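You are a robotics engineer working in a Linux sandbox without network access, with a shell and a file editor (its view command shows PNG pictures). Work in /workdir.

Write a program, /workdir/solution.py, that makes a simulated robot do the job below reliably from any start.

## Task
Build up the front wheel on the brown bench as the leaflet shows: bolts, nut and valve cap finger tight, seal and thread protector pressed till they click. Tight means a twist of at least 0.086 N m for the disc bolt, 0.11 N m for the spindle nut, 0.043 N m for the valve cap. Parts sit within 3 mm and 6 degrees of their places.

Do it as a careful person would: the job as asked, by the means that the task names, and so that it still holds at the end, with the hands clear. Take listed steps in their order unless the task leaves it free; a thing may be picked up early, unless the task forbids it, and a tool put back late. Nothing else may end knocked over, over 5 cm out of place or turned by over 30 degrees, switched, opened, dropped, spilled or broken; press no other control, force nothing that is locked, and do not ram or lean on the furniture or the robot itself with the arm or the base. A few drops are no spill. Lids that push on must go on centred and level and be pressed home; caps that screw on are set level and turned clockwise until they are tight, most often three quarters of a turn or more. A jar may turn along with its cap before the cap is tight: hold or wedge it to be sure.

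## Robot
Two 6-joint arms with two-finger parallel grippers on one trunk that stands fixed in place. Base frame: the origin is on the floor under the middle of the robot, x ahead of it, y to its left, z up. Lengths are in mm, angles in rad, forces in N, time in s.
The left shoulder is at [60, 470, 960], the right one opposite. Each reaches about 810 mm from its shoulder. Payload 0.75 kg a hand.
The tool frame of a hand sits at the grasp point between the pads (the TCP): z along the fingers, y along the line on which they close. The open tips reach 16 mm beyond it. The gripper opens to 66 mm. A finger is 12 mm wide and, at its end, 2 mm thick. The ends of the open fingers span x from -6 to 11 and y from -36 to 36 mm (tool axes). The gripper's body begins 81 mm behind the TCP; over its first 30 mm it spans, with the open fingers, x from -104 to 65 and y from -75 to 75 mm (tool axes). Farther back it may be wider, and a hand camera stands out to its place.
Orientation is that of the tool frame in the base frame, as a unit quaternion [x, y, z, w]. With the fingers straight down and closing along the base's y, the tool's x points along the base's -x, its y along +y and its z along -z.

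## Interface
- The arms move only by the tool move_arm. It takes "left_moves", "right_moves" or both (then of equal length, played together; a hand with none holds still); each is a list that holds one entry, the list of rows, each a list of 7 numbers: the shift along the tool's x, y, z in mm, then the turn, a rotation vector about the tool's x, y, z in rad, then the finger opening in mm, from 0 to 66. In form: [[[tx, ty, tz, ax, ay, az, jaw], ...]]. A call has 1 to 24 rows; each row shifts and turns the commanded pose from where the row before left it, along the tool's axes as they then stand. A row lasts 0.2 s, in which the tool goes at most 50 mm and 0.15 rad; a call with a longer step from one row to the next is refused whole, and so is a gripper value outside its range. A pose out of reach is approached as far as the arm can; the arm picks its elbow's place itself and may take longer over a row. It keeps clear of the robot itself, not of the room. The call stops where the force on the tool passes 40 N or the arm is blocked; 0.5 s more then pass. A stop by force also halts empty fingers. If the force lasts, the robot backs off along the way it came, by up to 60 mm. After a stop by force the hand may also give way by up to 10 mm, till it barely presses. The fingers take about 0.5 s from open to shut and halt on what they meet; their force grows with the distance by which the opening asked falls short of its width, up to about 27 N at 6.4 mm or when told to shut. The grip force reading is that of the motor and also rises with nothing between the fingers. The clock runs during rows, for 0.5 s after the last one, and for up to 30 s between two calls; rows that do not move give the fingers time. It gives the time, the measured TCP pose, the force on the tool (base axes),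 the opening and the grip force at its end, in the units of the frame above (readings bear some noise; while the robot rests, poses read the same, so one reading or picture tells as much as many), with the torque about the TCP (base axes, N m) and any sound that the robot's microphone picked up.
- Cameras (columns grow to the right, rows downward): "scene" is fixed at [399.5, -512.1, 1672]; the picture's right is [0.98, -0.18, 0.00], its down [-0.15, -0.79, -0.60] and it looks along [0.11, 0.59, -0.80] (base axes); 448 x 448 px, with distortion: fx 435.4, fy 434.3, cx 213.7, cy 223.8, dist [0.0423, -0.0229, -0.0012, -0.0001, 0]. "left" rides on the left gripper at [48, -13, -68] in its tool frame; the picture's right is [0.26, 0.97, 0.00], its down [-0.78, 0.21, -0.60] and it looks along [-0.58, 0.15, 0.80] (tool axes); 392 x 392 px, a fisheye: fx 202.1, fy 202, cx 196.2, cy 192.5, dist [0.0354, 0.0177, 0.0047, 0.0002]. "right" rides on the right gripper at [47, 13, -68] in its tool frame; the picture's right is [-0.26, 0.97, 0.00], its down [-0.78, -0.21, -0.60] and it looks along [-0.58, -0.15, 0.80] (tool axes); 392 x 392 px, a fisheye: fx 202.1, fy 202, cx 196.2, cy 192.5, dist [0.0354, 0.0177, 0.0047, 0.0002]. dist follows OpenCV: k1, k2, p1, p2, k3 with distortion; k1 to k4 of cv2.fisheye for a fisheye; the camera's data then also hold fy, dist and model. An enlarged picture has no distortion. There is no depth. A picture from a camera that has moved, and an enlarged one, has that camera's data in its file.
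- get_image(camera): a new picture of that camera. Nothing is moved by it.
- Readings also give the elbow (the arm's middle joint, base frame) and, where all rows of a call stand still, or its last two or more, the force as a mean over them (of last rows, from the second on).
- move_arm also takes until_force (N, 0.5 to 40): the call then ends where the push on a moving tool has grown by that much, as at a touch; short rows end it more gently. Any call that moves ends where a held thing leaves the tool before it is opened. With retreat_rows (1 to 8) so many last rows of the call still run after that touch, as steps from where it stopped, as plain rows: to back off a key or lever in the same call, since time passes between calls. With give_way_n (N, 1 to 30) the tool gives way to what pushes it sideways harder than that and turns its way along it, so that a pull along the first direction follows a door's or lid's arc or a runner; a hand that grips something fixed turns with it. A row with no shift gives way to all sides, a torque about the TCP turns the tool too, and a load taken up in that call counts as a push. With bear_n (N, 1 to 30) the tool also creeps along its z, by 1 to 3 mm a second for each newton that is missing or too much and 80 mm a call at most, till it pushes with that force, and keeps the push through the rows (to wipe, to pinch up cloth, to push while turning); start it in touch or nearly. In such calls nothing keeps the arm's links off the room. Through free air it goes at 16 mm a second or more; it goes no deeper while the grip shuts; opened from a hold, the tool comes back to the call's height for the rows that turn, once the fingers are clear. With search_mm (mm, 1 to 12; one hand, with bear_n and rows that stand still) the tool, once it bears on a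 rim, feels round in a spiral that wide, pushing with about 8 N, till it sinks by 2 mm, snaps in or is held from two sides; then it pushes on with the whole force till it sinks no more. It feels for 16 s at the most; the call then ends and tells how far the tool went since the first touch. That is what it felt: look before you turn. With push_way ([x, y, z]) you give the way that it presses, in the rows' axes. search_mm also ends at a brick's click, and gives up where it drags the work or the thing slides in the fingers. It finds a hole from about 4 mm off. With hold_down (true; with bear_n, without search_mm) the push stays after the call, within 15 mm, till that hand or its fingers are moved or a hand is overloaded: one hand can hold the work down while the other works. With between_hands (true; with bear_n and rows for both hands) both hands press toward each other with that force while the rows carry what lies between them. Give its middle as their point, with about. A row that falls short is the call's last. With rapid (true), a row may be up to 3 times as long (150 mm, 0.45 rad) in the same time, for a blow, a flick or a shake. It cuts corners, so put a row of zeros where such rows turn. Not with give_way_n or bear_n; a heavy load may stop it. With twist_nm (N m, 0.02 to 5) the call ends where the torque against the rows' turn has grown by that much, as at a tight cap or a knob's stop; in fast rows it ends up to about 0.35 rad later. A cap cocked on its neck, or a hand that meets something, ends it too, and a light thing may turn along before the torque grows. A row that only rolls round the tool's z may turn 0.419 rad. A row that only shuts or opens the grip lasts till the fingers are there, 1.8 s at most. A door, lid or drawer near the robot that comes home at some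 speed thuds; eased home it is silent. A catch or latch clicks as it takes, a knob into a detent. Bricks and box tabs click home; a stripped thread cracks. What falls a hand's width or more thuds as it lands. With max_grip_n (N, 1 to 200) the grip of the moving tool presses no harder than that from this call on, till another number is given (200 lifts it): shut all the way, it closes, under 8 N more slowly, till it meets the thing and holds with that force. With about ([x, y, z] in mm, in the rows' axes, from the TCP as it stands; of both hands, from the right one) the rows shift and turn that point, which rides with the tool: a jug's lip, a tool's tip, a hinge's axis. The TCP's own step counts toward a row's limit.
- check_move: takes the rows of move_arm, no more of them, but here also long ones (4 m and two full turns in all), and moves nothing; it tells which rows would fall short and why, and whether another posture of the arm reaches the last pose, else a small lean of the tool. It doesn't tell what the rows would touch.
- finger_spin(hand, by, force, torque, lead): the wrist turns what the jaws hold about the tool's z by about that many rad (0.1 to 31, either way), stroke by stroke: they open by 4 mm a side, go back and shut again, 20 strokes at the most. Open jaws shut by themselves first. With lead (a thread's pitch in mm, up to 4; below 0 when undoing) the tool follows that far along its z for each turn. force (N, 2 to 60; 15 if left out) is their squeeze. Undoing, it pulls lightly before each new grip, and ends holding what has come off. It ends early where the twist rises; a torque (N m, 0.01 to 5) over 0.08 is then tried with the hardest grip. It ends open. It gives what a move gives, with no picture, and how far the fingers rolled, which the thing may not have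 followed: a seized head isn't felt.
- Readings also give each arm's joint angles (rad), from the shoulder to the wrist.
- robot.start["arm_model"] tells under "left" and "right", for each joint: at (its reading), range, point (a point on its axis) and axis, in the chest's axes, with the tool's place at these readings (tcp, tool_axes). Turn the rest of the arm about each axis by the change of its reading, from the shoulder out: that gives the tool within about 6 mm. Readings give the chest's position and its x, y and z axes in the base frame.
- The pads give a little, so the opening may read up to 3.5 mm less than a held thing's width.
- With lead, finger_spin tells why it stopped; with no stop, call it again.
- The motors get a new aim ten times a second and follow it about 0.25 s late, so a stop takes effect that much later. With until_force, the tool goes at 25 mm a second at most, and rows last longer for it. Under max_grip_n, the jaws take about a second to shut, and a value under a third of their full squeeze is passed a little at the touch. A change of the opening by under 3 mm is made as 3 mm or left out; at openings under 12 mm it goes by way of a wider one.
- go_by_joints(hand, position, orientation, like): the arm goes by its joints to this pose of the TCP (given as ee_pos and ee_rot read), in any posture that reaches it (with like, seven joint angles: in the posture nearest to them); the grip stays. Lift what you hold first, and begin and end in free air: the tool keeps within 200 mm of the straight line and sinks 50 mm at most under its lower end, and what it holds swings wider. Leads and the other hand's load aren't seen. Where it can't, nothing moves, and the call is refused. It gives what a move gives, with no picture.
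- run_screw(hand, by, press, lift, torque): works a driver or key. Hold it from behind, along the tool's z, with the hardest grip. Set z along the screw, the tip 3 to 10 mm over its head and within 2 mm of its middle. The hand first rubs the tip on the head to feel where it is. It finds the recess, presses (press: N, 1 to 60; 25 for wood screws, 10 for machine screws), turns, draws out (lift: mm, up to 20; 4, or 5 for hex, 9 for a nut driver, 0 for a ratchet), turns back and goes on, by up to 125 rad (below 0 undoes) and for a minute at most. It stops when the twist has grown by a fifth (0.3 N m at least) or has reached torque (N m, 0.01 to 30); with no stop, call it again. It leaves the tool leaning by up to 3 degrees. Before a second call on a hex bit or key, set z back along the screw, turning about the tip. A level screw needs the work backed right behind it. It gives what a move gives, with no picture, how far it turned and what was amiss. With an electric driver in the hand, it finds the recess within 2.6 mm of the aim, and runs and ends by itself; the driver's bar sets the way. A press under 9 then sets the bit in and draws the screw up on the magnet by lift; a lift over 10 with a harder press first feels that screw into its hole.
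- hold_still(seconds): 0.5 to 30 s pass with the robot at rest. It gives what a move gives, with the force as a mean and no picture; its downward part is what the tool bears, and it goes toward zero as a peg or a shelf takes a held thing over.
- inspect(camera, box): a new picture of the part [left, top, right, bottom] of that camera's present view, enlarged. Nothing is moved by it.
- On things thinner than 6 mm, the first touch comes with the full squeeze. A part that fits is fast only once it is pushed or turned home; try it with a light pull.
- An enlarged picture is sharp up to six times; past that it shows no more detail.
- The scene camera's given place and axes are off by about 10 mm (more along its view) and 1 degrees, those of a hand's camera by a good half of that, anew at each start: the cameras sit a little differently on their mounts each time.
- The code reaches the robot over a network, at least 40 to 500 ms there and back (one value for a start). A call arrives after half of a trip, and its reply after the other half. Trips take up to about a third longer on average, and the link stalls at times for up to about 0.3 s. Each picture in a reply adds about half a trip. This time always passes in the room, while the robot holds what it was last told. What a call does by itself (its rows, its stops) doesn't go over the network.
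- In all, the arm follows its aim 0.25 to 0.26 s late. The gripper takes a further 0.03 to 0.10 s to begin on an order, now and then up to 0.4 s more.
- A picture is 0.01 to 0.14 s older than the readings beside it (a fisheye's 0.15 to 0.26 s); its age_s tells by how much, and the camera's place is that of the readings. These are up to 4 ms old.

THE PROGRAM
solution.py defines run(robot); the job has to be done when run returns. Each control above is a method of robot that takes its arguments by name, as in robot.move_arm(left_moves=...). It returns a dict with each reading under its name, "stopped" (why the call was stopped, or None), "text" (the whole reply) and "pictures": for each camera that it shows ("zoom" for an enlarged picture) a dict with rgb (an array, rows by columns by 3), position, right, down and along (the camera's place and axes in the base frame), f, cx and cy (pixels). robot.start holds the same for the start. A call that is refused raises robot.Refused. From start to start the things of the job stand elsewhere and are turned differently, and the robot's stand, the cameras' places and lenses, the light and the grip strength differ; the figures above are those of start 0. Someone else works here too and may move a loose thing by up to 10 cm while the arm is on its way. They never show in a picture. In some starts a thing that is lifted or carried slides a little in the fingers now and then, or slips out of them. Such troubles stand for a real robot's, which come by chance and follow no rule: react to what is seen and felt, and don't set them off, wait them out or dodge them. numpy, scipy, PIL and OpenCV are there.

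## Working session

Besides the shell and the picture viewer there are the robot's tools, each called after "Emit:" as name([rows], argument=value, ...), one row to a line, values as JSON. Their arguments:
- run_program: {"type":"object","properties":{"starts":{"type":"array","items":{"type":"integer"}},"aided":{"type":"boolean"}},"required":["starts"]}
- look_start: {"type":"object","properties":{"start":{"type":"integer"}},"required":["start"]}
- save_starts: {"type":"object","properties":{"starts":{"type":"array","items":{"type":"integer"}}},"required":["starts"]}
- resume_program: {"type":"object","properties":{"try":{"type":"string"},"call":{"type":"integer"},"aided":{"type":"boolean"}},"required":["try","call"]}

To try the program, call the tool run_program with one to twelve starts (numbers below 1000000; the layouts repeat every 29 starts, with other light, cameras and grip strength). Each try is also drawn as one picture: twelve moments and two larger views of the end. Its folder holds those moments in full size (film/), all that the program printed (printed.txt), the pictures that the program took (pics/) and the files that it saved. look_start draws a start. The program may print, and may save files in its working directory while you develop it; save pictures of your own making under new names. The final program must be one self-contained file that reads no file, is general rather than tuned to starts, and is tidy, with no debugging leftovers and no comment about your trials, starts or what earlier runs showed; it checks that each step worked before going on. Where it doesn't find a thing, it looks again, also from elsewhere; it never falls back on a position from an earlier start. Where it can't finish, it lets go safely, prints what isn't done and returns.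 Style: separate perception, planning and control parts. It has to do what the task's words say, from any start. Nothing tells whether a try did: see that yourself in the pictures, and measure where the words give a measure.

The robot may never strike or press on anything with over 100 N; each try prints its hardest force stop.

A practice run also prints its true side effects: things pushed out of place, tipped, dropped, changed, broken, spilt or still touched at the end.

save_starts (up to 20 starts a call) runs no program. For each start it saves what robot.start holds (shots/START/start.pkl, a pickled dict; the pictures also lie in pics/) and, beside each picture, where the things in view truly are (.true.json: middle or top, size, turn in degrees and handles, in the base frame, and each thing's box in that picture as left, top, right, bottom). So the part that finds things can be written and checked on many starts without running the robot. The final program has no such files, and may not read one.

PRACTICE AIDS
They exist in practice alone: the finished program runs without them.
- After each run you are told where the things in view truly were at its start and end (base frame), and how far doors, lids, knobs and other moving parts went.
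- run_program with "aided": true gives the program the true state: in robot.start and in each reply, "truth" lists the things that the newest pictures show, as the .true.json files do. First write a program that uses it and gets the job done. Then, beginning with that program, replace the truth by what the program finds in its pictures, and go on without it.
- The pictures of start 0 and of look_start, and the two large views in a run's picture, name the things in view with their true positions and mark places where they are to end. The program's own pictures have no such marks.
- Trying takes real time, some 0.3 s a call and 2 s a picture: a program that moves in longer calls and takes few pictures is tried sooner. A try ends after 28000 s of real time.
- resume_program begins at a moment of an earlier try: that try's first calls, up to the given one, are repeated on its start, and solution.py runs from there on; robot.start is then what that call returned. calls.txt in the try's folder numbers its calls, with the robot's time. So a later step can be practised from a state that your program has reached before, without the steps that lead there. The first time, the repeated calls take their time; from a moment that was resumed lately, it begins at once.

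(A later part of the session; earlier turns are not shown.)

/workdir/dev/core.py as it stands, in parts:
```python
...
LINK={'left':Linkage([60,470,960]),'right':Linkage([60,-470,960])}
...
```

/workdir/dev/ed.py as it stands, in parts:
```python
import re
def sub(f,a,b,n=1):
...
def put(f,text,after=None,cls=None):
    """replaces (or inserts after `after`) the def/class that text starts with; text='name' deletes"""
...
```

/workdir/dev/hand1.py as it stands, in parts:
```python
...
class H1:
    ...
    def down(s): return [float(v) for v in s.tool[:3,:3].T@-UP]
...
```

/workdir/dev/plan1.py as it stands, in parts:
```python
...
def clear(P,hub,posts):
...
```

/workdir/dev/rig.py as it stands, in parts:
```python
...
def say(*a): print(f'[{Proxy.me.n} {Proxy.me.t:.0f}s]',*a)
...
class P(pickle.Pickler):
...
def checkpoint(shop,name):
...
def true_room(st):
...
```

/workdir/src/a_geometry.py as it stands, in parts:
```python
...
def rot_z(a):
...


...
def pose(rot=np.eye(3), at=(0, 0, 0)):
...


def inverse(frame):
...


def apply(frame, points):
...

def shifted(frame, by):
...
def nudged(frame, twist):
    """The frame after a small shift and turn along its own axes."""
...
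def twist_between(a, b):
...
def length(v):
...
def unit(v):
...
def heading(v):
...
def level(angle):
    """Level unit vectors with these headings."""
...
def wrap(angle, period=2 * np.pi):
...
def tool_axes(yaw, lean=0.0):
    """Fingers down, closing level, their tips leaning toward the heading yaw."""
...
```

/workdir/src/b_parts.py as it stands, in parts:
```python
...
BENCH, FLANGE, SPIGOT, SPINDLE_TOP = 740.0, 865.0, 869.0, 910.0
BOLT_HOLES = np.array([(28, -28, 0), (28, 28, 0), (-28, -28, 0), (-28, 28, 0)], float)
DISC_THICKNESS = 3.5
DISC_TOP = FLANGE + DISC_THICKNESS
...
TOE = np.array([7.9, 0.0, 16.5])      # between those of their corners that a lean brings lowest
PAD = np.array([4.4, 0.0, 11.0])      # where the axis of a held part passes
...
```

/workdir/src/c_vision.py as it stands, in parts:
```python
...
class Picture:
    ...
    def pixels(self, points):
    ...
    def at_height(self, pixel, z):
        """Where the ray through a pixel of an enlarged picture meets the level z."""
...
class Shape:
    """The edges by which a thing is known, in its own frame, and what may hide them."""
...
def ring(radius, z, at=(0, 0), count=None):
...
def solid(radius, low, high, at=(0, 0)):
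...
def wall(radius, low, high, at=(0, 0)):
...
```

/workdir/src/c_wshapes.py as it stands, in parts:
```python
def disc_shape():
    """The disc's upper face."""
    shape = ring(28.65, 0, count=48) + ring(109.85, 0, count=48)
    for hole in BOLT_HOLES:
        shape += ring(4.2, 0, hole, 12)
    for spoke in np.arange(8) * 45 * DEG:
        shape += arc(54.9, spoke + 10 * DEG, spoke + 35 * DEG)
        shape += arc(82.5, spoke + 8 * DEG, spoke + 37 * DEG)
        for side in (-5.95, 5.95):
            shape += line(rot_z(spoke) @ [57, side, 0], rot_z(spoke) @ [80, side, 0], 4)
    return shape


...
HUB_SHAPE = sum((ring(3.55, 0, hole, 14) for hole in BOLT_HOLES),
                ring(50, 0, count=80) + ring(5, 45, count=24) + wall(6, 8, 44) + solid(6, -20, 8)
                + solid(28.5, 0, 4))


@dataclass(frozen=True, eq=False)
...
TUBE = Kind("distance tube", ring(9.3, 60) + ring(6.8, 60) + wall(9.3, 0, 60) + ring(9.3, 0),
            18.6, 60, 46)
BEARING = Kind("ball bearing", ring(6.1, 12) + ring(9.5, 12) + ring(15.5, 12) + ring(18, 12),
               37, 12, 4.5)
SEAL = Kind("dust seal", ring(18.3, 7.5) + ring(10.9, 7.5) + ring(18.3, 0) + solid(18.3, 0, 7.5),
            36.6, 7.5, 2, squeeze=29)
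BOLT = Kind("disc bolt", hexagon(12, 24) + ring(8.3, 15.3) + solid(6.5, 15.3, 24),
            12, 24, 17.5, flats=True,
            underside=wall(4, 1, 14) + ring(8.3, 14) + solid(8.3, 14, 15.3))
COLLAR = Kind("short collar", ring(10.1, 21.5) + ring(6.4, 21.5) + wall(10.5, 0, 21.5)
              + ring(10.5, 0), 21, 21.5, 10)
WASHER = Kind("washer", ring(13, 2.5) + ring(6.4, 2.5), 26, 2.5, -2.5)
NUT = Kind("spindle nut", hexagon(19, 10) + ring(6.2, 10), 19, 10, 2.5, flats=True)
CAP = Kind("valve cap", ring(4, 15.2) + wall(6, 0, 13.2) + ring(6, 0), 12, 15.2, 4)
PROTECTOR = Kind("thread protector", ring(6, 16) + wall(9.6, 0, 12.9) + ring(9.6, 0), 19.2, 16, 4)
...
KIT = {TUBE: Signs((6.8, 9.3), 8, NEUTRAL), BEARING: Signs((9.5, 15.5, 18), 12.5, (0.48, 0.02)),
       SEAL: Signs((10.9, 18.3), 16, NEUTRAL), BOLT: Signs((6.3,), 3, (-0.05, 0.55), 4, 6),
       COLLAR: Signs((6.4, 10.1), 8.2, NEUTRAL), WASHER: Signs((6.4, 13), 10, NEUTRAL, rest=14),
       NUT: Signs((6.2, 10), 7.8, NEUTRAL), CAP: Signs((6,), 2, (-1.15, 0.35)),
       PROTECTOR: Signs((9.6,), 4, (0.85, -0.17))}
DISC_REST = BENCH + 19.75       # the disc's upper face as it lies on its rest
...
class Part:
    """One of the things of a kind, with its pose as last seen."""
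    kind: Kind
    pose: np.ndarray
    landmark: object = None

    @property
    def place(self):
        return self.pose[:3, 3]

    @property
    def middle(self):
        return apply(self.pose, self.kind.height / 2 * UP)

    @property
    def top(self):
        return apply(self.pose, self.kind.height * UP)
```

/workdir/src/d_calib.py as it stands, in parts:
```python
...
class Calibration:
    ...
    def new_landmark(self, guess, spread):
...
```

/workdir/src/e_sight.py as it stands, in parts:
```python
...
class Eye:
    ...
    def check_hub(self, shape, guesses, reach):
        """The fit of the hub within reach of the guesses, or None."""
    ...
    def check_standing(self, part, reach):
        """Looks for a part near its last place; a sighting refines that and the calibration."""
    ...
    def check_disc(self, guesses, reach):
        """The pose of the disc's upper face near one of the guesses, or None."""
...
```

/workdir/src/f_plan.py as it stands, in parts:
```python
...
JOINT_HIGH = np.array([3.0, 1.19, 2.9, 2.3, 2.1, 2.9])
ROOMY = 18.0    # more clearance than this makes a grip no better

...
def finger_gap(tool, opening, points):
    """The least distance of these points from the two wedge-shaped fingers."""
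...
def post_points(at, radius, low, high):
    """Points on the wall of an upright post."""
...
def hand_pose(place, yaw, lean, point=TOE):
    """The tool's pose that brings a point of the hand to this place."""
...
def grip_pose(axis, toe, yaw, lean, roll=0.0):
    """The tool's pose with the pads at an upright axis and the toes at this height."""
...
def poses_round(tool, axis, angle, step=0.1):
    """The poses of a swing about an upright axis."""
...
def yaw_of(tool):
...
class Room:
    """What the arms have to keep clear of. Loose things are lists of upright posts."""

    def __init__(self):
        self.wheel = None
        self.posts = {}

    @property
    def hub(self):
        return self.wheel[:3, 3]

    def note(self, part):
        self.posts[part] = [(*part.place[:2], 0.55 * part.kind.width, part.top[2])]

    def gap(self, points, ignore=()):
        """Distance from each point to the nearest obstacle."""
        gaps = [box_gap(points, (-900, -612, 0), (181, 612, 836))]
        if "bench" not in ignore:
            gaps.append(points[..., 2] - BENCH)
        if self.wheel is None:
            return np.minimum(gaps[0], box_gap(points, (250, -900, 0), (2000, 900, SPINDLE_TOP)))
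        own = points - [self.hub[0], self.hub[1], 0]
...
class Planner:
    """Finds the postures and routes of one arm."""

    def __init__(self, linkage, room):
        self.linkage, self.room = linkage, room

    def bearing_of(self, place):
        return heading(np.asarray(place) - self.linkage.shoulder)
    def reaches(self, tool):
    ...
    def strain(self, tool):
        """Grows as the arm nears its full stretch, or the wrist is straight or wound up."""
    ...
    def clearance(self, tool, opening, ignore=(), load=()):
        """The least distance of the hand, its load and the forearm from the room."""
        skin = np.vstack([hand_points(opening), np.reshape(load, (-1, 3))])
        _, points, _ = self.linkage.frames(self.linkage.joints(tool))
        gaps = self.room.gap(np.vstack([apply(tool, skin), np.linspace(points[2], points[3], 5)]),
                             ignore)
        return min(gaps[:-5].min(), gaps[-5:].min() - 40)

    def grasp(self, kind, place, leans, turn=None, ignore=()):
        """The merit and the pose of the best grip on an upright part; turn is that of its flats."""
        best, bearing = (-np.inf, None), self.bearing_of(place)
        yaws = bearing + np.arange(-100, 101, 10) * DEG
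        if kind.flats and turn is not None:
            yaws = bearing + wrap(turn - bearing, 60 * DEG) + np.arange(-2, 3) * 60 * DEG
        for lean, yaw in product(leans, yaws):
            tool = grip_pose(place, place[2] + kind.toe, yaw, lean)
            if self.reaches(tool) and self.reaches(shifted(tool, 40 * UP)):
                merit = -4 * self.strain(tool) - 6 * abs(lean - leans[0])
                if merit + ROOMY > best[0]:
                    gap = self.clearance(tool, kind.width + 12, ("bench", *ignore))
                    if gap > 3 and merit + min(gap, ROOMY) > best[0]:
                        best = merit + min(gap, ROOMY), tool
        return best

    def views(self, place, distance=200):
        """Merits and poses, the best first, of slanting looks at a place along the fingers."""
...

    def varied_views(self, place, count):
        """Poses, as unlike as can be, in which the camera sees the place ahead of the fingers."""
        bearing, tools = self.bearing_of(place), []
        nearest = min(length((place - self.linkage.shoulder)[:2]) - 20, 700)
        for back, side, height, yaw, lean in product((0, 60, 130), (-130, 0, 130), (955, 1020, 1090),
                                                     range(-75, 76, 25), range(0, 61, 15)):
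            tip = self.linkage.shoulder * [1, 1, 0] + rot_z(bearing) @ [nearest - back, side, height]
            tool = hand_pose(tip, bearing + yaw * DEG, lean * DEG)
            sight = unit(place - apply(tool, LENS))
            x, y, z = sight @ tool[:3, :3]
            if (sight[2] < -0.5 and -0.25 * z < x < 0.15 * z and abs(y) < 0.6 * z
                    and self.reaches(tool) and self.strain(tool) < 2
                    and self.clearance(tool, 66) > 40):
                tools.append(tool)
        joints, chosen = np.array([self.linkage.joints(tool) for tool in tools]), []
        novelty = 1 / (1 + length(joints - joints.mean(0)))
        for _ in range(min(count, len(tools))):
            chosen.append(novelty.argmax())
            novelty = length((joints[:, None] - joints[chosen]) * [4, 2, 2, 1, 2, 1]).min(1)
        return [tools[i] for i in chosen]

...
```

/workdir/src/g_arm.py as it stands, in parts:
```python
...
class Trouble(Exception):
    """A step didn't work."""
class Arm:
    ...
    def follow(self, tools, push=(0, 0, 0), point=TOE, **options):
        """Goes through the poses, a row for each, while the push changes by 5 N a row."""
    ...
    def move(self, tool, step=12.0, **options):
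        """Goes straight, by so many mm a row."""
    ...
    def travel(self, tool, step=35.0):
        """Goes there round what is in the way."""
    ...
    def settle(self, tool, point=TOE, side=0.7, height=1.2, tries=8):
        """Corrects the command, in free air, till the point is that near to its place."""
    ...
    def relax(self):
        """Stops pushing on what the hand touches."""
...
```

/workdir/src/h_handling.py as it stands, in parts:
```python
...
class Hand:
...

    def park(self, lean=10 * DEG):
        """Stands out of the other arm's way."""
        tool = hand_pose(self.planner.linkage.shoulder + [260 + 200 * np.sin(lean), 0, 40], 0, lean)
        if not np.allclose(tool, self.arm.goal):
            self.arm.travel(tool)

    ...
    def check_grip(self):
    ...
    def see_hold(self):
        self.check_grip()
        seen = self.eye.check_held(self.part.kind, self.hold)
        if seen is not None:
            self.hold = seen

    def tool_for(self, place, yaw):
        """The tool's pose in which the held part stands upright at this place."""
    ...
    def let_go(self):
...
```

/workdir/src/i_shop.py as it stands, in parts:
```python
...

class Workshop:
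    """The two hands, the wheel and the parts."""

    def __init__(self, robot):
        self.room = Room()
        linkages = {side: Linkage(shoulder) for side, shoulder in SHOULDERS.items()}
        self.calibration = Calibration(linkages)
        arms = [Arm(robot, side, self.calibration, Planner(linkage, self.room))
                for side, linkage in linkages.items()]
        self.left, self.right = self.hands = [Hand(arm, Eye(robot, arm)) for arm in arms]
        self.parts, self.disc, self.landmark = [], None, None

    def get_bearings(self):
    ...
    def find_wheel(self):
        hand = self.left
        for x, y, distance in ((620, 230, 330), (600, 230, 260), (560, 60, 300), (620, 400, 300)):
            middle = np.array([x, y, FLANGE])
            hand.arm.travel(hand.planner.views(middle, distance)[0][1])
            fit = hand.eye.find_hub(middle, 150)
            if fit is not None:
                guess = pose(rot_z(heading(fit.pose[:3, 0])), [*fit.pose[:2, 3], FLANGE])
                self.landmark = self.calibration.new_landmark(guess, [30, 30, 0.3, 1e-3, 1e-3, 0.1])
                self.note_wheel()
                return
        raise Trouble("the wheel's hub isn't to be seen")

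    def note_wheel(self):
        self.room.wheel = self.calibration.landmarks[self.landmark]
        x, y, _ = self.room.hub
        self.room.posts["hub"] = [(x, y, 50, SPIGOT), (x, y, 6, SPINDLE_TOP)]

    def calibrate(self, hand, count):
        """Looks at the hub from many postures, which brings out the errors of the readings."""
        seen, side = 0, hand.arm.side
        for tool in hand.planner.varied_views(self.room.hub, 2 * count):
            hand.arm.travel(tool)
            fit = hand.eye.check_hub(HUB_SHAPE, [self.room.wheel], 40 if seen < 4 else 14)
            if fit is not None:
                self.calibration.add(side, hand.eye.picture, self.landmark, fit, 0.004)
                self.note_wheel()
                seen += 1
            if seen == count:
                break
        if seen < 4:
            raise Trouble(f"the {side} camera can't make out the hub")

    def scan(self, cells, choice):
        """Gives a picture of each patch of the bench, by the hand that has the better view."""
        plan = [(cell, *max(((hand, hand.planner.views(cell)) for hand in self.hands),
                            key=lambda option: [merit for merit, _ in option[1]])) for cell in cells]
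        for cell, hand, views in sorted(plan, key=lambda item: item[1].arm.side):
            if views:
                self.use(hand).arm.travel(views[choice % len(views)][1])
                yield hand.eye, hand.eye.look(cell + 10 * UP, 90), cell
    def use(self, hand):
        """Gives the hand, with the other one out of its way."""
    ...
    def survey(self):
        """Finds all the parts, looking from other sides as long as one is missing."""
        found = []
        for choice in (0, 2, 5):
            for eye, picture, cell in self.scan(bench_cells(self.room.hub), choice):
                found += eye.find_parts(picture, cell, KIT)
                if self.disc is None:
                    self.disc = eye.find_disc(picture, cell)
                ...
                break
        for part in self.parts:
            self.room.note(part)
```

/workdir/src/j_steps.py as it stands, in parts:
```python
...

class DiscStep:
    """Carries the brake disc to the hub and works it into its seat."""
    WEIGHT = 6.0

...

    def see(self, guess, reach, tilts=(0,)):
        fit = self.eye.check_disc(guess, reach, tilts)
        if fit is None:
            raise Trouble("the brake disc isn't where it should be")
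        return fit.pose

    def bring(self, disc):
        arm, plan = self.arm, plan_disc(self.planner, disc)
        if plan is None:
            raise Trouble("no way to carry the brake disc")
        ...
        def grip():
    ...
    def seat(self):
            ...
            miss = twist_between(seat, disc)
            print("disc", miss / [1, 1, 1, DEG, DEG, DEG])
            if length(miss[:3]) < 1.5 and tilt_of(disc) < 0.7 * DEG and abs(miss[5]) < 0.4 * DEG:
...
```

```bash
cd /workdir/dev && cat > /tmp/e.py <<'EOF'
from ed import *
put('f_plan.py','''
def hand_points(opening, lens_y=0):
    """Points on the hand's skin, in the tool's frame."""
    depths = np.array([16, 8, 0, -8, -16, -24, -32, -40, -48, -60, -73])
    back, front, inner, outer = (np.interp(depths, [-73, -48, -33, 16], sizes) for sizes in (
        [-21, -28, -22, -2], [21, 30, 25, 8.3], [0, 7, 5.5, 0], [28, 28, 24, 2]))
    points = [np.c_[x, side * (opening / 2 + y), depths]
              for x, y, side in product((back, (back + front) / 2, front), (inner, outer), (-1, 1))]
    blocks = [((-20, 20), range(-75, 76, 15), (-78, -100)),             # rail
              ((44, 66), (lens_y - 13, lens_y + 13), (-72, -95)),       # camera
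              ((-38, 32), (-20, 20), (-88, -130)),                      # body
              ((-112, -85, -60), (-23, 0, 23), (-96, -140)),            # bracket
              ((-37, 22), (-37, 0, 37), (-135, -165, -200))]            # wrist
    return np.vstack(points + [list(product(*block)) for block in blocks])
''')
sub('f_plan.py','''    def __init__(self, linkage, room):
        self.linkage, self.room = linkage, room
''','''    def __init__(self, linkage, room):
        self.linkage, self.room = linkage, room
        self.lens_y = -14 * np.sign(linkage.shoulder[1])
''')
sub('f_plan.py','skin = np.vstack([hand_points(opening), np','skin = np.vstack([hand_points(round(opening), self.lens_y), np')
put('f_plan.py','''
    def grasp(self, kind, place, leans, turn=None, ignore=()):
        """The best plain grip on an upright part; turn is that of its flats."""
        best, bearing, opening = Grasp(), self.bearing_of(place), kind.width + 12
        yaws = bearing + np.arange(-100, 101, 10) * DEG
        if kind.flats and turn is not None:
            yaws = bearing + wrap(turn - bearing, 60 * DEG) + np.arange(-2, 3) * 60 * DEG
        for lean, yaw in product(leans, yaws):
            tool = grip_pose(place, place[2] + kind.toe, yaw, lean)
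            if self.reaches(tool) and self.reaches(shifted(tool, 40 * UP)):
                ease = 30 - 4 * self.strain(tool) - 6 * abs(lean - leans[0])
                if ease + ROOMY > best.merit:
                    gap = self.clearance(tool, opening, ("bench", *ignore))
                    if gap > 6 and ease + min(gap, ROOMY) > best.merit:
                        best = Grasp(ease + min(gap, ROOMY), tool, opening)
        return best
''')
put('f_plan.py','''
    def cramped_grasp(self, kind, place, ignore):
        """The best grip, rolled or shallow if need be, on a part that is hard to get at."""
        opening = (1.15 if kind.flats else 1) * kind.width + 7

        def grasp(settings):
            yaw, lean, roll, higher, shorter = settings
            toe = max(kind.toe, 2 + (opening / 2 + 2) * abs(np.sin(roll))) + 10 * higher
            tool = grip_pose(place - 10 * shorter * level(yaw), place[2] + toe, yaw, lean, roll)
            if not (self.reaches(tool) and -0.3 < lean < 1 and abs(roll) < 0.6 and higher >= 0
                    and toe < 0.65 * kind.height and abs(shorter) < 0.3):
                return Grasp()
            body = apply(tool, hand_points(round(opening), self.lens_y)[132:])
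            gap = min(self.clearance(tool, opening, ("bench", *ignore)), body[:, 2].min() - BENCH, 10)
            return Grasp(gap - 0.7 * self.strain(tool) - 5 * abs(roll) - 2 * higher
                         - 4 * abs(shorter), tool, opening)

        steps = np.random.default_rng(0).normal(size=(300, 5)) * np.geomspace(0.15, 0.01, 300)[:, None]
        grid = product(np.arange(0, 6.28, 0.25), np.arange(-0.1, 1, 0.2), (-0.5, -0.25, 0, 0.25, 0.5))
        found = []
        for settings in sorted(([*g, 0.1, 0] for g in grid), key=grasp)[-4:]:
            best = grasp(settings)
            for step in steps:
                other = grasp(settings + step)
                if other > best:
                    best, settings = other, settings + step
            found.append(best)
        return max(found)
''',after='grasp')
put('f_plan.py','''
    def way_out(self, grasp, count, ignore):
        """Poses, 5 mm apart, that lead up from a grip; the first keep the part between the pads."""
        path, across = [grasp.tool], grasp.tool[:3, 1]
        ways = np.vstack([UP, *(level(np.arange(8) * np.pi / 4) + z * UP for z in (3, 1, 0.15))])
        for step in range(count):
            options = unit(ways - (step < 4) * np.outer(ways @ across, across))
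            tools = list(filter(self.reaches, (shifted(path[-1], 5 * way) for way in options
                                               if way[2] > 0)))
            path.append(max(tools or path[-1:], key=lambda tool: 0.4 * tool[2, 3] + min(
                self.clearance(tool, grasp.opening, ("bench", *ignore)), 6 + step / 2)))
        return path
''',after='cramped_grasp')
put('f_plan.py','''
class Grasp:
    """A pose of the tool for taking a part; grasps compare by their merit."""
    merit: float = -np.inf
    tool: np.ndarray = field(default=None, compare=False)
    opening: float = 0.0
''',after='Room')
sub('f_plan.py','class Grasp','@dataclass(order=True)\nclass Grasp')
EOF
PYTHONPATH=. python3 /tmp/e.py
cat > plan4.py <<'EOF'
from rig import *
for st in map(int,sys.argv[1:]):
    room,hub,parts=true_room(st);Ps={h:Planner(LINK[h],room) for h in LINK}
    for p in parts:
        g=max(P.grasp(p.kind,p.place,np.array([10,0,20,30,40,50])*DEG,heading(p.pose[:3,0]),[p]) for P in Ps.values())
        if g.tool is None:
            t=time.time();g,h=max((P.cramped_grasp(p.kind,p.place,[p]),h) for h,P in Ps.items());P=Ps[h];T=g.tool
            way=P.way_out(g,20,[p]);c=[P.clearance(w,g.opening,['bench',p]) for w in way];up=min(P.clearance(shifted(way[-1],z*UP),g.opening) for z in range(0,100,10))
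            print(st,p.kind.name[-9:],h,'merit %.1f yaw %d lean %d roll %d'%(g.merit,yaw_of(T)/DEG,np.arctan2(-T[2,0],-T[2,2])/DEG,np.arcsin(T[2,1])/DEG),(apply(T,PAD)-p.place).round(),'gap %.1f way %.1f@%d up %.1f'%(c[0],min(c),np.argmin(c),up),(way[-1]-T)[:3,3].round(),'%.1fs'%(time.time()-t))
EOF
python3 plan4.py $(seq 0 14) > /tmp/a.txt & python3 plan4.py $(seq 15 28) > /tmp/b.txt; wait; cat /tmp/a.txt /tmp/b.txt
```

```text
1 indle nut left merit 5.4 yaw 27 lean 46 roll 12 [-2. -1. 12.] gap 8.1 way 6.2@11 up 16.6 [-13. -43.  81.] 2.3s
5 protector left merit 8.0 yaw -35 lean 41 roll -6 [-0.  0. 11.] gap 10.3 way 6.9@2 up 19.4 [-10.  28.  90.] 1.9s
6 protector left merit 7.5 yaw -46 lean 30 roll -14 [ 0. -0. 12.] gap 10.1 way 8.2@5 up 22.2 [ 4.  8. 99.] 2.2s
6 valve cap left merit 5.6 yaw 42 lean 42 roll 34 [-1. -1. 15.] gap 10.2 way 6.8@3 up 19.5 [ -4. -22.  92.] 3.0s
9 indle nut left merit 6.3 yaw 18 lean 53 roll -6 [-2. -1. 10.] gap 9.0 way 6.5@1 up 18.4 [-39.  -1.  87.] 1.6s
12 indle nut right merit 4.4 yaw 22 lean 54 roll 2 [-2. -1.  9.] gap 6.4 way 6.4@0 up 17.3 [-41.  -8.  84.] 2.3s
13 indle nut left merit 9.2 yaw 27 lean 40 roll 0 [0. 0. 9.] gap 10.3 way 7.2@3 up 20.9 [-22.  -6.  94.] 2.6s
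19 indle nut left merit 7.6 yaw 22 lean 52 roll 2 [-2. -1. 10.] gap 9.8 way 6.5@2 up 18.7 [-36.  -4.  87.] 1.8s
21 indle nut right merit 3.4 yaw 27 lean 52 roll 0 [-2. -1.  9.] gap 5.3 way 5.0@3 up 9.9 [-13. -47.  78.] 2.4s
22 indle nut left merit 8.2 yaw 27 lean 38 roll 11 [-0. -0. 12.] gap 10.1 way 7.2@3 up 19.1 [-11. -25.  90.] 2.1s
25 indle nut left merit 7.3 yaw 21 lean 16 roll 14 [-2. -1. 13.] gap 10.1 way 9.9@1 up 24.4 [ 2. -5. 99.] 2.3s
26 protector left merit 8.1 yaw -51 lean 30 roll -4 [ 0. -0. 11.] gap 10.0 way 9.4@5 up 22.9 [ 1.  6. 99.] 2.0s
26 valve cap left merit 2.2 yaw 41 lean 40 roll 34 [-2. -1. 15.] gap 6.8 way 4.8@2 up 19.5 [ -5. -21.  91.] 2.8s
27 indle nut left merit -15.2 yaw 26 lean 57 roll 0 [-2. -1.  9.] gap -13.1 way -13.1@0 up 15.3 [-72.  -9.  56.] 1.7s
```

```bash
cd /workdir/dev && cat > /tmp/e.py <<'EOF'
from ed import *
sub('c_wshapes.py','''    landmark: object = None
''','''    landmark: object = None
    stand: object = None    # what it is set in or on, if not the bench
''')
sub('c_wshapes.py','''def disc_shape():
    """The disc's upper face."""''','''def disc_shape(z=0.0):
    """The disc's upper face."""''')
sub('c_wshapes.py','''[80, side, 0], 4)
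    return shape''','''[80, side, 0], 4)
    return Shape(shape.edges + [0, 0, z, 0, 0, 0])''')
sub('c_wshapes.py','''                + solid(28.5, 0, 4))
''','''                + solid(28.5, 0, 4))
HUB_WITH_DISC = disc_shape(DISC_THICKNESS) + ring(5, 45, count=24) + wall(6, 32, 44) + solid(6, 0, 32)
''')
sub('b_parts.py','DISC_THICKNESS = 3.5','VALVE = np.array([-171.4, -15.0, 877.2 - FLANGE])\nDISC_THICKNESS = 3.5')
sub('f_plan.py','''        self.posts[part] = [(*part.place[:2], 0.55 * part.kind.width, part.top[2])]
''','''        self.posts[part] = [(*part.place[:2], 0.55 * part.kind.width, part.top[2])]

    def note_wheel(self, wheel):
        self.wheel = wheel
        x, y, _ = self.hub
        self.posts["hub"] = [(x, y, 50, SPIGOT + 10), (x, y, 6, SPINDLE_TOP + 6), (x, y, 110, SPIGOT)]
        x, y, z = apply(wheel, VALVE)
        self.posts["valve"] = [(x, y, 6, z + 6)]
''')
sub('f_plan.py','ROOMY = 18.0','LEANS = np.array([10, 0, 20, 30, 40, 50]) * DEG\nROOMY = 18.0')
put('f_plan.py','''
class Stroke:
    """A free turn of the leaning hand about an upright axis, clockwise from first to last."""
    lean: float
    first: float
    last: float

    @property
    def middle(self):
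        return (self.first + self.last) / 2
''',after='Grasp')
sub('f_plan.py','class Stroke','@dataclass\nclass Stroke')
put('f_plan.py','''
    def stroke(self, axis, toes, opening, angle, posts=None):
        """The best turn, of this angle at the most, that is free with the toes at these heights."""
        best, yaws = (-np.inf, None), self.bearing_of(axis) + np.arange(120, -121, -3) * DEG
        for lean in np.arange(5, 51, 5) * DEG:
            run = []
            for yaw in yaws:
                tools = [grip_pose(axis, toe, yaw, lean) for toe in toes]
                if not (all(map(self.reaches, tools))
                        and (posts is None or finger_gap(tools[0], opening, posts) > 2)
                        and self.clearance(tools[0], opening, ("hub", "valve")) > 6):
                    run = []
                    continue
                run = [item for item in run if item[0] - yaw < angle + DEG]
                run.append((yaw, max(map(self.strain, tools))))
                merit = np.sqrt(run[0][0] - yaw) - 0.25 * lean - 0.12 * max(s for _, s in run)
                if merit > best[0]:
                    best = merit, Stroke(lean, run[0][0], yaw)
        return best[1]
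''')
put('f_plan.py','''
def handover_spot(users, ignore):
    """A free place on the bench that suits each of the planners with its leans."""
    room, best = users[0][0].room, (-np.inf, None)
    for x, y in product(np.arange(-295, -90, 15), np.arange(-440, -100, 15)):
        place, merit = np.array([room.hub[0] + x, room.hub[1] + y, BENCH]), np.inf
        if room.gap(place + 3 * UP, ("bench", *ignore)) > 35:
            for planner, leans in users:
                if merit > best[0]:
                    merit = min(merit, planner.grasp(WASHER, place + 5 * UP, leans, None, ignore).merit)
            best = max(best, (merit, place), key=lambda option: option[0])
    return best[1]
''')
put('f_plan.py','''
def lean_of(tool):
    return np.arctan2(-tool[2, 0], -tool[2, 2])
''',after='yaw_of')
put('f_plan.py','''
def hold_of(tool, part):
    """The pose in the tool's frame of a part that the closing pads have set straight."""
    lean, rise = lean_of(tool), apply(tool, PAD)[2] - part.place[2]
    axes = tool_axes(0, lean).T
    return pose(axes, apply(inverse(tool), part.place + rise * UP) * [1, 0, 1] - rise * axes[:, 2])
''',after='lean_of')
put('h_handling.py','''
    def grasp_for(self, part, leans=None):
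        """The best plain grip with one of these leans; without them, the best of any sort."""
        kind, ignore = part.kind, (part, part.stand)
        grasp = self.planner.grasp(kind, part.place, LEANS if leans is None else leans,
                                   heading(part.pose[:3, 0]), ignore)
        if grasp.tool is None and leans is None:
            return self.planner.cramped_grasp(kind, part.place, ignore)
        return grasp
''')
put('h_handling.py','''
    def hover(self, part, leans):
        """Stands some way over the grip on a part; gives the poses that lead from there to here."""
        grasp = self.grasp_for(part, leans)
        if grasp.tool is None:
            raise Trouble(f"no free way to the {part.kind.name}")
        way = self.planner.way_out(grasp, 16, (part, part.stand))
        self.arm.jaw = grasp.opening
        self.arm.travel(way[-1])
        return way

    def see(self, part, reach):
        if not self.eye.check_standing(part, reach):
            raise Trouble(f"the {part.kind.name} isn't where it was")
        self.room.note(part)
''')
put('h_handling.py','''
    def take(self, part, leans=None):
        arm, kind = self.arm, part.kind
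        clear, part.landmark = int((kind.height - kind.toe + 9) / 5), None
        self.hover(part, leans)
        self.see(part, 22)
        way, planned = self.hover(part, leans), part.place
        arm.follow(way[clear::2][::-1])
        self.see(part, 5)
        way = [shifted(tool, part.place - planned) for tool in way]
        arm.settle(way[clear], PAD, side=1.5, height=2)
        arm.follow(way[clear - 1::-1])
        arm.settle(way[0], PAD, side=0.9, height=0.9, tries=4)
        self.part, self.hold = part, hold_of(arm.tool, part)
        arm.grip(kind.squeeze)
        arm.load = apply(self.hold, post_points((0, 0), kind.width / 2, 0, 1)[:16])
        del self.room.posts[part]
        arm.follow(way[1:6] + way[6::2])
        self.check_grip()
''')
put('h_handling.py','''
    def put(self, place, stand=None):
        """Sets the held part down on the bench or in a stand."""
        arm, part = self.arm, self.part
        tool = self.planner.grasp(part.kind, place, [lean_of(inverse(self.hold))], None, [stand]).tool
        if tool is None:
            raise Trouble(f"no way to set the {part.kind.name} down")
        yaw, depth = yaw_of(tool), stand.top[2] - place[2] if stand else 0
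        arm.travel(shifted(tool, (depth + 20) * UP))
        self.see_hold()
        tool = self.tool_for(place, yaw)
        arm.settle(shifted(tool, (depth + 5) * UP), self.foot, side=1.0)
        arm.move(shifted(tool, -UP), step=3)
        part.pose, part.landmark, part.stand = pose(rot_z(yaw), place), None, stand
        self.room.note(part)
        self.let_go()
''')
sub('h_handling.py','''    def park(self''','''    @property
    def foot(self):
        """The middle of the held part's underside, in the tool's frame."""
        return self.hold[:3, 3]

    def park(self''')
sub('h_handling.py','''        if seen is not None:
            self.hold = seen''','''        say("hold", self.part.kind.name, self.arm.width, None if seen is None else twist_between(self.hold, seen) / [1, 1, 1, DEG, DEG, DEG])
        if seen is not None:
            self.hold = seen''')
put('i_shop.py','''
    def note_wheel(self):
        self.room.note_wheel(self.calibration.landmarks[self.landmark])

    def mark_wheel(self, seen):
        """Makes the hub, seen in a new place, a new landmark."""
        guess = pose(rot_z(heading(seen[:3, 0])), [*seen[:2, 3], FLANGE])
        self.landmark = self.calibration.new_landmark(guess, [30, 30, 0.3, 1e-3, 1e-3, 0.1])
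        self.note_wheel()

    def watch_wheel(self):
        """Looks whether the wheel has shifted on the bench, and if so measures it anew."""
        hand, hub = self.use(self.left), self.room.hub
        hand.arm.jaw = hand.arm.OPEN
        for reach, (_, tool) in zip((8, 25, 60, 110), hand.planner.views(hub, 190)):
            hand.arm.travel(tool)
            fit, picture = hand.eye.check_hub(self.hub_shape, [self.room.wheel], reach), hand.eye.picture
            if fit is not None:
                shift = picture.at_height(picture.pixels(fit.pose[:3, 3]), hub[2]) - hub
                turn = twist_between(self.room.wheel, fit.pose)[5]
                say("wheel", shift, turn / DEG, fit.support)
                if length(shift) + 50 * abs(turn) > 1:
                    self.mark_wheel(fit.pose)
                    self.calibrate(hand, 4)
                return
        raise Trouble("the wheel's hub isn't to be seen")
''')
sub('i_shop.py','''                guess = pose(rot_z(heading(fit.pose[:3, 0])), [*fit.pose[:2, 3], FLANGE])
                self.landmark = self.calibration.new_landmark(guess, [30, 30, 0.3, 1e-3, 1e-3, 0.1])
                self.note_wheel()
''','''                self.mark_wheel(fit.pose)
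''')
sub('i_shop.py','check_hub(HUB_SHAPE, [self.room.wheel], 40','check_hub(self.hub_shape, [self.room.wheel], 40')
sub('i_shop.py','''        self.parts, self.disc, self.landmark = [], None, None
''','''        self.parts, self.disc, self.landmark, self.hub_shape = [], None, None, HUB_SHAPE
''')
sub('i_shop.py','''        for part in self.parts:
            self.room.note(part)
''','''        self.note_parts()

    def note_parts(self):
        if self.disc is not None:
            self.room.posts["disc"] = [(*self.disc[:2, 3], 110, DISC_REST)]
        for part in self.parts:
            self.room.note(part)
            if KIT[part.kind].rest:
                part.stand = part.kind
                self.room.posts.setdefault(part.kind, []).append((*part.place[:2], 22, BENCH + 20))

    def part(self, kind):
        for part in self.parts:
            if part.kind is kind:
                return part
        raise Trouble(f"the {kind.name} isn't to be seen")

    def fetch(self, kind, lean):
        """Brings a part into the left hand, which is to hold it with this lean."""
        part = self.part(kind)
        if self.left.grasp_for(part, [lean]).tool is None:
            (self.ferry_to_stand if kind in STANDS else self.ferry)(part, lean)
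        self.use(self.left).take(part, [lean])

    def ferry(self, part, lean):
        """Sets a part down where the left hand can take it with this lean."""
        grasp, hand = max(((hand.grasp_for(part), hand) for hand in self.hands), key=lambda o: o[0])
        if grasp.merit < -2:
            raise Trouble(f"no free way to the {part.kind.name}")
        spot = handover_spot([(self.left.planner, [lean]), (hand.planner, [lean_of(grasp.tool)]),
                              (self.right.planner, LEANS[2:4])], [part])
        if spot is None:
            raise Trouble("there is no free place on the bench")
        self.use(hand).take(part)
        hand.put(spot)

    def ferry_to_stand(self, part, lean):
        """Hands over a part that can't be taken off the bare bench, with another as its stand."""
        kind, depth = STANDS[part.kind]
        stand = self.part(kind)

        def leans_at_stand(hand, leans):
            return [lean for lean in leans if hand.planner.grasp(
                part.kind, stand.top - depth * UP, [lean], None, [stand]).merit > 38]

        hand = max(self.hands, key=lambda hand: hand.grasp_for(part, LEANS))
        if not (leans_at_stand(self.left, [lean])
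                and hand.grasp_for(part, leans_at_stand(hand, LEANS)).merit > 0):
            self.ferry(stand, lean)
        leans = leans_at_stand(hand, LEANS) or LEANS[2:]
        self.use(hand).hover(stand, leans)
        hand.see(stand, 15)
        hand.take(part, leans)
        hand.put(stand.top - depth * UP, stand)
''')
sub('i_shop.py','class Workshop:','''STANDS = {BOLT: (COLLAR, 14), WASHER: (NUT, 0)}     # what takes a part, and how deep


class Workshop:''')
put('j_steps.py','''
    def see(self, guess, reach, tilts=(0,)):
        guesses = [nudged(guess, np.array([0, 0, 0, a, b, c]) * DEG)
                   for a, b, c in product(tilts, tilts, (0, -3, 3, -6, 6))]
        disc = self.eye.check_disc(guesses, reach)
        if disc is None:
            raise Trouble("the brake disc isn't where it should be")
        return disc
''')
sub('j_steps.py','print("disc"','say("disc"')
sub('j_steps.py','class DiscStep:','''class Fitter:
    """Sets parts on the wheel with the left hand and presses them home."""

    def __init__(self, shop):
        self.shop, self.room, self.hand = shop, shop.room, shop.left
        self.arm, self.eye, self.planner = shop.left.arm, shop.left.eye, shop.left.planner

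    def on_spindle(self, z):
        return self.room.hub + (z - FLANGE) * UP

    def bring(self, kind, angle=50 * DEG):
        """Fetches a part for the spindle; gives the turn that the hand can make there."""
        self.shop.watch_wheel()
        stroke = self.planner.stroke(self.room.hub, (862, SPINDLE_TOP + kind.toe + 15),
                                     kind.width + 9, angle)
        if stroke is None:
            raise Trouble("the spindle is out of reach")
        say("stroke", kind.name, stroke.lean / DEG, stroke.first / DEG, stroke.last / DEG)
        self.shop.fetch(kind, stroke.lean)
        return stroke

    def enter(self, mouth, yaw, depth=7.0):
        """Starts the held part on the pin, or in the hole, that has its mouth there."""
        arm, hand = self.arm, self.hand
        arm.travel(hand.tool_for(mouth + 14 * UP, yaw))
        for offset in (0 * UP, 0 * UP, *(0.8 * level(yaw + np.arange(4) * np.pi / 2))):
            hand.see_hold()
            tool = hand.tool_for(mouth + offset, yaw)
            arm.settle(shifted(tool, 4 * UP), hand.foot, side=0.5, height=1.5)
            say("over", arm.at(hand.foot) - mouth)
            arm.move(shifted(tool, -depth * UP), step=2)
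            hand.see_hold()
            say("in", arm.at(hand.foot) - mouth)
            if arm.at(hand.foot)[2] < mouth[2] - 0.45 * depth:
                return
            arm.move(shifted(tool, 14 * UP), step=5)
        raise Trouble(f"the {hand.part.kind.name} doesn't go in its place")

    def lower(self, z, yaw):
        """Slides the held part down the spindle till its underside is at this height."""
        self.arm.move(self.hand.tool_for(self.on_spindle(z), yaw), step=4)
        self.hand.check_grip()

    def leave(self):
        """Lets go of a part on the spindle and lifts the fingers clear of it."""
        self.shop.parts.remove(self.hand.part)
        self.hand.let_go()

    def twist(self, point, yaw, lean, force):
        """Turns the hand to this heading while its point, kept on the spindle's axis, bears down."""
        arm, start = self.arm, yaw_of(self.arm.goal)
        place = np.r_[self.room.hub[:2], arm.at(point)[2]]
        arm.move(hand_pose(place, start, lean, point), push=-force * UP, point=point)
        arm.follow(poses_round(arm.goal, place, wrap(yaw - start)), push=-force * UP, point=point)

    def tamp(self, stroke, opening, top, done):
        """Bears down with a fingertip on each side of the spindle, harder and harder."""
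        arm, force = self.arm, 12
        point = TOE + inverse(hand_pose(0 * UP, 0, stroke.lean))[:3, :3] @ [-4 * np.sin(stroke.lean), 0, 0]
        arm.jaw = opening
        for _ in range(16):
            arm.settle(hand_pose(self.on_spindle(top + 5), stroke.middle, stroke.lean, point), point,
                       side=1, height=2, tries=3)
            arm.shift(-6 * UP, step=3)
            for yaw in (stroke.first, stroke.last, stroke.middle):
                self.twist(point, yaw, stroke.lean, force)
                miss = arm.at(point) - self.on_spindle(0)
                say("tamp", force, miss, arm.force)
                if done(miss[2]) or length(miss[:2]) > 3.5:
                    break
            arm.relax()
            if done(miss[2]):
                return True
            force, top = min(force + 3 * (top - miss[2] < 1.5), 30), miss[2]
        return False

    def fit_tube(self):
        yaw = self.bring(TUBE, 0).middle
        self.enter(self.on_spindle(SPINDLE_TOP), yaw)
        self.lower(SPIGOT + 4 - TUBE.toe, yaw)
        self.leave()

    def fit_bearing(self):
        """Works the tight bearing down the spindle by twisting it to and fro."""
        arm, hand, stroke, force = self.arm, self.hand, self.bring(BEARING), 10
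        self.enter(self.on_spindle(SPINDLE_TOP), stroke.middle)
        self.lower(884, stroke.middle)
        for count in range(40):
            before = arm.at(hand.foot)[2]
            self.twist(hand.foot, (stroke.first, stroke.last)[count % 2], stroke.lean, force)
            say("twist", force, arm.at(hand.foot) - self.on_spindle(0), arm.force, arm.width)
            hand.see_hold()
            bottom = arm.at(hand.foot)[2]
            if bottom < SPIGOT - 5:
                break
            if arm.at(TOE)[2] < max(SPIGOT + 2, bottom + 1):
                arm.relax()
                arm.grip(BEARING.width + 7)
                arm.settle(grip_pose(self.room.hub, bottom + (8.5 if bottom < SPIGOT else 5),
                                     yaw_of(arm.goal), stroke.lean), PAD, side=1, height=1, tries=4)
                hand.part.pose = pose(at=self.on_spindle(bottom))
                hand.hold = hold_of(arm.tool, hand.part)
                arm.grip(0)
            elif before - bottom < 1.5:
                force = min(force + 2, 18)
        arm.relax()
        self.leave()
        if not self.tamp(stroke, 16, bottom + BEARING.height, lambda top: top < 863):
            raise Trouble("the ball bearing doesn't go home")
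        arm.shift(10 * UP)

    def fit_seal(self):
        arm, stroke = self.arm, self.bring(SEAL, 20 * DEG)
        self.enter(self.on_spindle(SPINDLE_TOP), stroke.middle)
        arm.settle(self.hand.tool_for(self.on_spindle(SPIGOT + 5), stroke.middle), self.hand.foot)
        self.lower(SPIGOT - 1, stroke.middle)
        self.leave()
        arm.sounds.clear()
        if not self.tamp(stroke, 26, SPIGOT + 4, lambda top: arm.sounds):
            raise Trouble("the dust seal doesn't click home")
        arm.shift(10 * UP)


class DiscStep:''')
EOF
PYTHONPATH=. python3 /tmp/e.py
cat > ../solution.py <<'EOF'
import sys; sys.path.insert(0,'/workdir/dev')
from rig import *
@guarded
def run(robot):
    shop=Workshop(robot);shop.get_bearings();shop.survey();checkpoint(shop,'survey')
    F=Fitter(shop)
    F.fit_tube();checkpoint(shop,'tube')
    F.fit_bearing();checkpoint(shop,'bearing')
    F.fit_seal();checkpoint(shop,'seal')
    shop.watch_wheel();D=DiscStep(shop.left);D.bring(shop.disc);checkpoint(shop,'disc brought');D.seat();checkpoint(shop,'disc')
EOF
cat > dry.py <<'EOF'
# offline check of all plans for every layout
from rig import *
class H(Hand):
    def __init__(s,side,room): s.planner=Planner(LINK[side],room);s.room=room;s.side=side
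    def park(s): pass
    def hover(s,part,leans): assert s.grasp_for(part,leans).tool is not None,'hover'
    def see(s,*a): pass
    def take(s,part,leans=None):
        g=s.grasp_for(part,leans)
        if g.tool is None: raise Trouble('no grasp '+part.kind.name)
        s.part,s.lean=part,lean_of(g.tool);out.append(f'{s.side[0].upper()}{s.lean/DEG:.0f}'+(f'({g.merit:.0f})' if g.merit<36 else ''));del s.room.posts[part]
    def put(s,place,stand=None):
        g=s.planner.grasp(s.part.kind,place,[s.lean],None,[stand])
        if g.tool is None: raise Trouble('no put')
        s.part.pose=pose(rot_z(yaw_of(g.tool)),place);s.part.stand=stand;s.room.note(s.part);out.append('>')
for st in map(int,sys.argv[1:]):
    room,hub,parts=true_room(st);w=Workshop.__new__(Workshop);w.room=room;room.note_wheel(room.wheel);w.parts=parts;w.disc=None;w.left,w.right=w.hands=[H(s,room) for s in LINK];w.note_parts();out=[]
    P=w.left.planner
    for k,ang in((TUBE,0),(BEARING,50),(SEAL,20),(BOLT,60),(BOLT,60),(BOLT,60),(BOLT,60),(COLLAR,0),(WASHER,0),(NUT,120),(CAP,120),(PROTECTOR,0)):
        s=P.stroke(apply(room.wheel,VALVE) if k is CAP else hub,(862,925+k.toe),k.width+9,ang*DEG);out.append(' '+k.name.split()[-1][:3]+':')
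        try: p=w.part(k);w.fetch(k,s.lean)
        except Trouble as e: out.append('!!'+str(e))
        parts.remove(p)
    print(st,''.join(out))
EOF
python3 dry.py $(seq 0 14) > /tmp/a.txt & python3 dry.py $(seq 15 28) > /tmp/b.txt; wait; cat /tmp/a.txt /tmp/b.txt
```

```text
0  tub:R10>L45 bea:R10>L45 sea:R10>L45 bol:R10>R10>L50 bol:R10>L50 bol:R10>L50 bol:R10>L50 col:L45 was:L45 nut:R10>L50 cap:L5 pro:L45
1  tub:R10>L15 bea:R10>L10 sea:R10>L10 bol:R0>L10(33) bol:R10>L10(35) bol:R10>L10(35) bol:R10>L10(35) col:L10(35) was:L10 nut:!!there is no free place on the bench cap:L5 pro:L10
15  tub:R10>L30 bea:R45(9)>L30 sea:R10>L25 bol:R20>R10>L30 bol:R10>L30 bol:R10>L30 bol:R10>L30 col:L25 was:L25 nut:R10>!!no grasp spindle nut cap:L5 pro:L25
16  tub:R10>L35 bea:R20>L35 sea:R10>L30 bol:R0>R10>L35 bol:R10>L35 bol:R10>L35 bol:R10>L35 col:L30 was:L30 nut:R30>L50 cap:R10>L5 pro:L30
17  tub:R40>L40 bea:L45 sea:R10>L40 bol:R10>L45 bol:R10>L45 bol:R10>L45 bol:R10>L45 col:L40 was:R10>R10>L40 nut:R10>L45 cap:R40>L5 pro:L40Traceback (most recent call last):
  File "/workdir/dev/dry.py", line 23, in <module>
    parts.remove(p)
    ~~~~~~~~~~~~^^^
ValueError: list.remove(x): x not in list
Traceback (most recent call last):
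  File "/workdir/dev/dry.py", line 23, in <module>
    parts.remove(p)
    ~~~~~~~~~~~~^^^
ValueError: list.remove(x): x not in list
```

```bash
cd /workdir/dev && cat > /tmp/e.py <<'EOF'
from ed import *
put('f_plan.py','stroke')
put('f_plan.py','''
    def strokes(self, axis, toes, opening, angle, posts=None):
        """For each lean, the best first, a turn of up to this angle that is free at these heights."""
        found, yaws = {}, self.bearing_of(axis) + np.arange(120, -121, -3) * DEG
        for lean in np.arange(5, 51, 5) * DEG:
            run = []
            for yaw in yaws:
                tools = [grip_pose(axis, toe, yaw, lean) for toe in toes]
                if not (all(map(self.reaches, tools))
                        and (posts is None or finger_gap(tools[0], opening, posts) > 2)
                        and self.clearance(tools[0], opening, ("hub", "valve")) > 6):
                    run = []
                    continue
                run = [item for item in run if item[0] - yaw < angle + DEG]
                run.append((yaw, max(map(self.strain, tools))))
                merit = np.sqrt(run[0][0] - yaw) - 0.25 * lean - 0.12 * max(s for _, s in run)
                stroke = Stroke(merit, lean, run[0][0], yaw)
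                found[lean] = max(stroke, found.get(lean, stroke))
        return sorted(found.values(), reverse=True)
''',after='varied_views')
sub('f_plan.py','@dataclass\nclass Stroke','@dataclass(order=True)\nclass Stroke')
sub('f_plan.py','    lean: float\n    first','    merit: float\n    lean: float\n    first')
put('i_shop.py','''
    def fetch(self, kind, leans):
        """Brings a part into the left hand, which is to hold it with one of these leans."""
        part = self.part(kind)
        if self.left.grasp_for(part, leans).tool is None:
            (self.ferry_to_stand if kind in STANDS else self.ferry)(part, leans)
        self.use(self.left).take(part, leans)
''')
sub('i_shop.py','''    def ferry(self, part, lean):
        """Sets a part down where the left hand can take it with this lean."""''','''    def ferry(self, part, leans):
        """Sets a part down where the left hand can take it with one of these leans."""''')
sub('i_shop.py','(self.left.planner, [lean])','(self.left.planner, leans)')
put('i_shop.py','''
    def ferry_to_stand(self, part, leans):
        """Hands over a part that can't be taken off the bare bench, with another as its stand."""
        kind, depth = STANDS[part.kind]
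        stand = self.part(kind)

        def at_stand(hand, choice):
            return [lean for lean in choice if hand.planner.grasp(
                part.kind, stand.top - depth * UP, [lean], None, [stand]).merit > 36]

        hand = max(self.hands, key=lambda hand: hand.grasp_for(part, LEANS))
        if not (at_stand(self.left, leans) and hand.grasp_for(part, at_stand(hand, LEANS)).merit > 0):
            self.ferry(stand, leans)
        self.use(hand).hover(stand, LEANS)
        hand.see(stand, 15)
        hand.take(part, at_stand(hand, LEANS))
        hand.put(stand.top - depth * UP, stand)
''')
put('j_steps.py','''
    def bring(self, kind, angle=0.0):
        """Fetches a part for the spindle; gives the turn that the hand can make there."""
        self.shop.watch_wheel()
        return self.fetch(kind, self.planner.strokes(
            self.room.hub, (FLANGE, SPINDLE_TOP + kind.toe + 15), kind.width + 9, angle))

    def fetch(self, kind, strokes):
        self.shop.fetch(kind, [stroke.lean for stroke in strokes[:4]
                               if stroke.merit > strokes[0].merit - 0.1])
        lean = lean_of(inverse(self.hand.hold))
        say("fetched", kind.name, lean / DEG)
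        return min(strokes, key=lambda stroke: abs(stroke.lean - lean))
''',cls='Fitter')
sub('j_steps.py','self.bring(TUBE, 0)','self.bring(TUBE)');sub('j_steps.py','self.bring(BEARING)','self.bring(BEARING, 50 * DEG)')
sub('/workdir/dev/dry.py','s=P.stroke(','s=P.strokes(');sub('/workdir/dev/dry.py','w.fetch(k,s.lean)','parts.remove(p);parts.insert(0,p);w.fetch(k,[x.lean for x in s[:4] if x.merit>s[0].merit-.1])');sub('/workdir/dev/dry.py','\n        parts.remove(p)','\n        if p in parts: parts.remove(p)');sub('/workdir/dev/dry.py','NUT,120','NUT,60')
EOF
PYTHONPATH=. python3 /tmp/e.py
python3 dry.py $(seq 0 14) > /tmp/a.txt & python3 dry.py $(seq 15 28) > /tmp/b.txt; wait; cat /tmp/a.txt /tmp/b.txt | sed -E 's/ [a-z]{3}:([RL][0-9]+>?)+( |$)/ /g; s/ [a-z]{3}:([RL][0-9]+>?)+( |$)/ /g'
```

```text
0  bol:R10>R10>L50 col:L45 pro:L45
1  bol:R0>L5 col:L5 nut:L46(5)!!no put 
2  bol:R10>L15 col:L15 pro:!!the thread protector isn't to be seen
3  bol:R0>R10>L45 col:L35 pro:L40
4  bol:L35 col:L35 pro:L20
5  bol:L25 col:L10 pro:L42(8)>L20
6  bol:R20>R0>L20 col:L20 cap:L43(6)>L20 pro:L31(7)>L10
7  bol:R0>L20 col:L20 pro:L15
8  bol:R0>L15 col:L10 nut:L5(34) cap:R0(34)>L20 
9  bol:L15 col:L5 nut:L53(6)>L5 pro:!!the thread protector isn't to be seen
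10  bol:R10>!!no grasp disc bolt col:L45 pro:!!the thread protector isn't to be seen
11  bol:R0>R10>L20 col:L20 pro:L30
12  bol:L10>R10>L25 col:L20 was:R54(4)>R10>L20 pro:L30(30)
13  bol:R10>L25 col:L25 nut:L39(9)>L30 
14  bol:R30>L15 col:L15 pro:L10
15  bea:R45(9)>L25 bol:R10>L30 nut:R10>L40 
16  bol:R0>R10>L35 col:L30 pro:L30
17  bol:R10>L40 col:L40 pro:L40
18  bol:R0>R0>L25 col:L20 pro:!!the thread protector isn't to be seen
19  bol:R10>L20 col:L20 nut:L53(8)>L20 
20  bol:R10>L20 col:L20 pro:L10
21  bol:R10>R10>L5 col:L5 nut:R52(3)>L20 pro:L5(36)
22  bol:R10>R10>L10 col:L10 nut:L38(8)>!!no grasp spindle nut 
23  bol:R10>R0>L5 col:L5 pro:L5
24  bol:R10>R10>L25 col:L25 pro:L25
25  bea:R10(36)>L5 bol:R10>L5 nut:L16(7)>L5 cap:L5(34) 
26  bol:R10>L15 col:L20 cap:L40(2)>L20 pro:L31(8)>L15
27  bol:R20>R10>L40 col:L40 nut:!!no free way to the spindle nut pro:!!the thread protector isn't to be seen
28  bol:R10>R10>L30 col:L30 pro:L25
```

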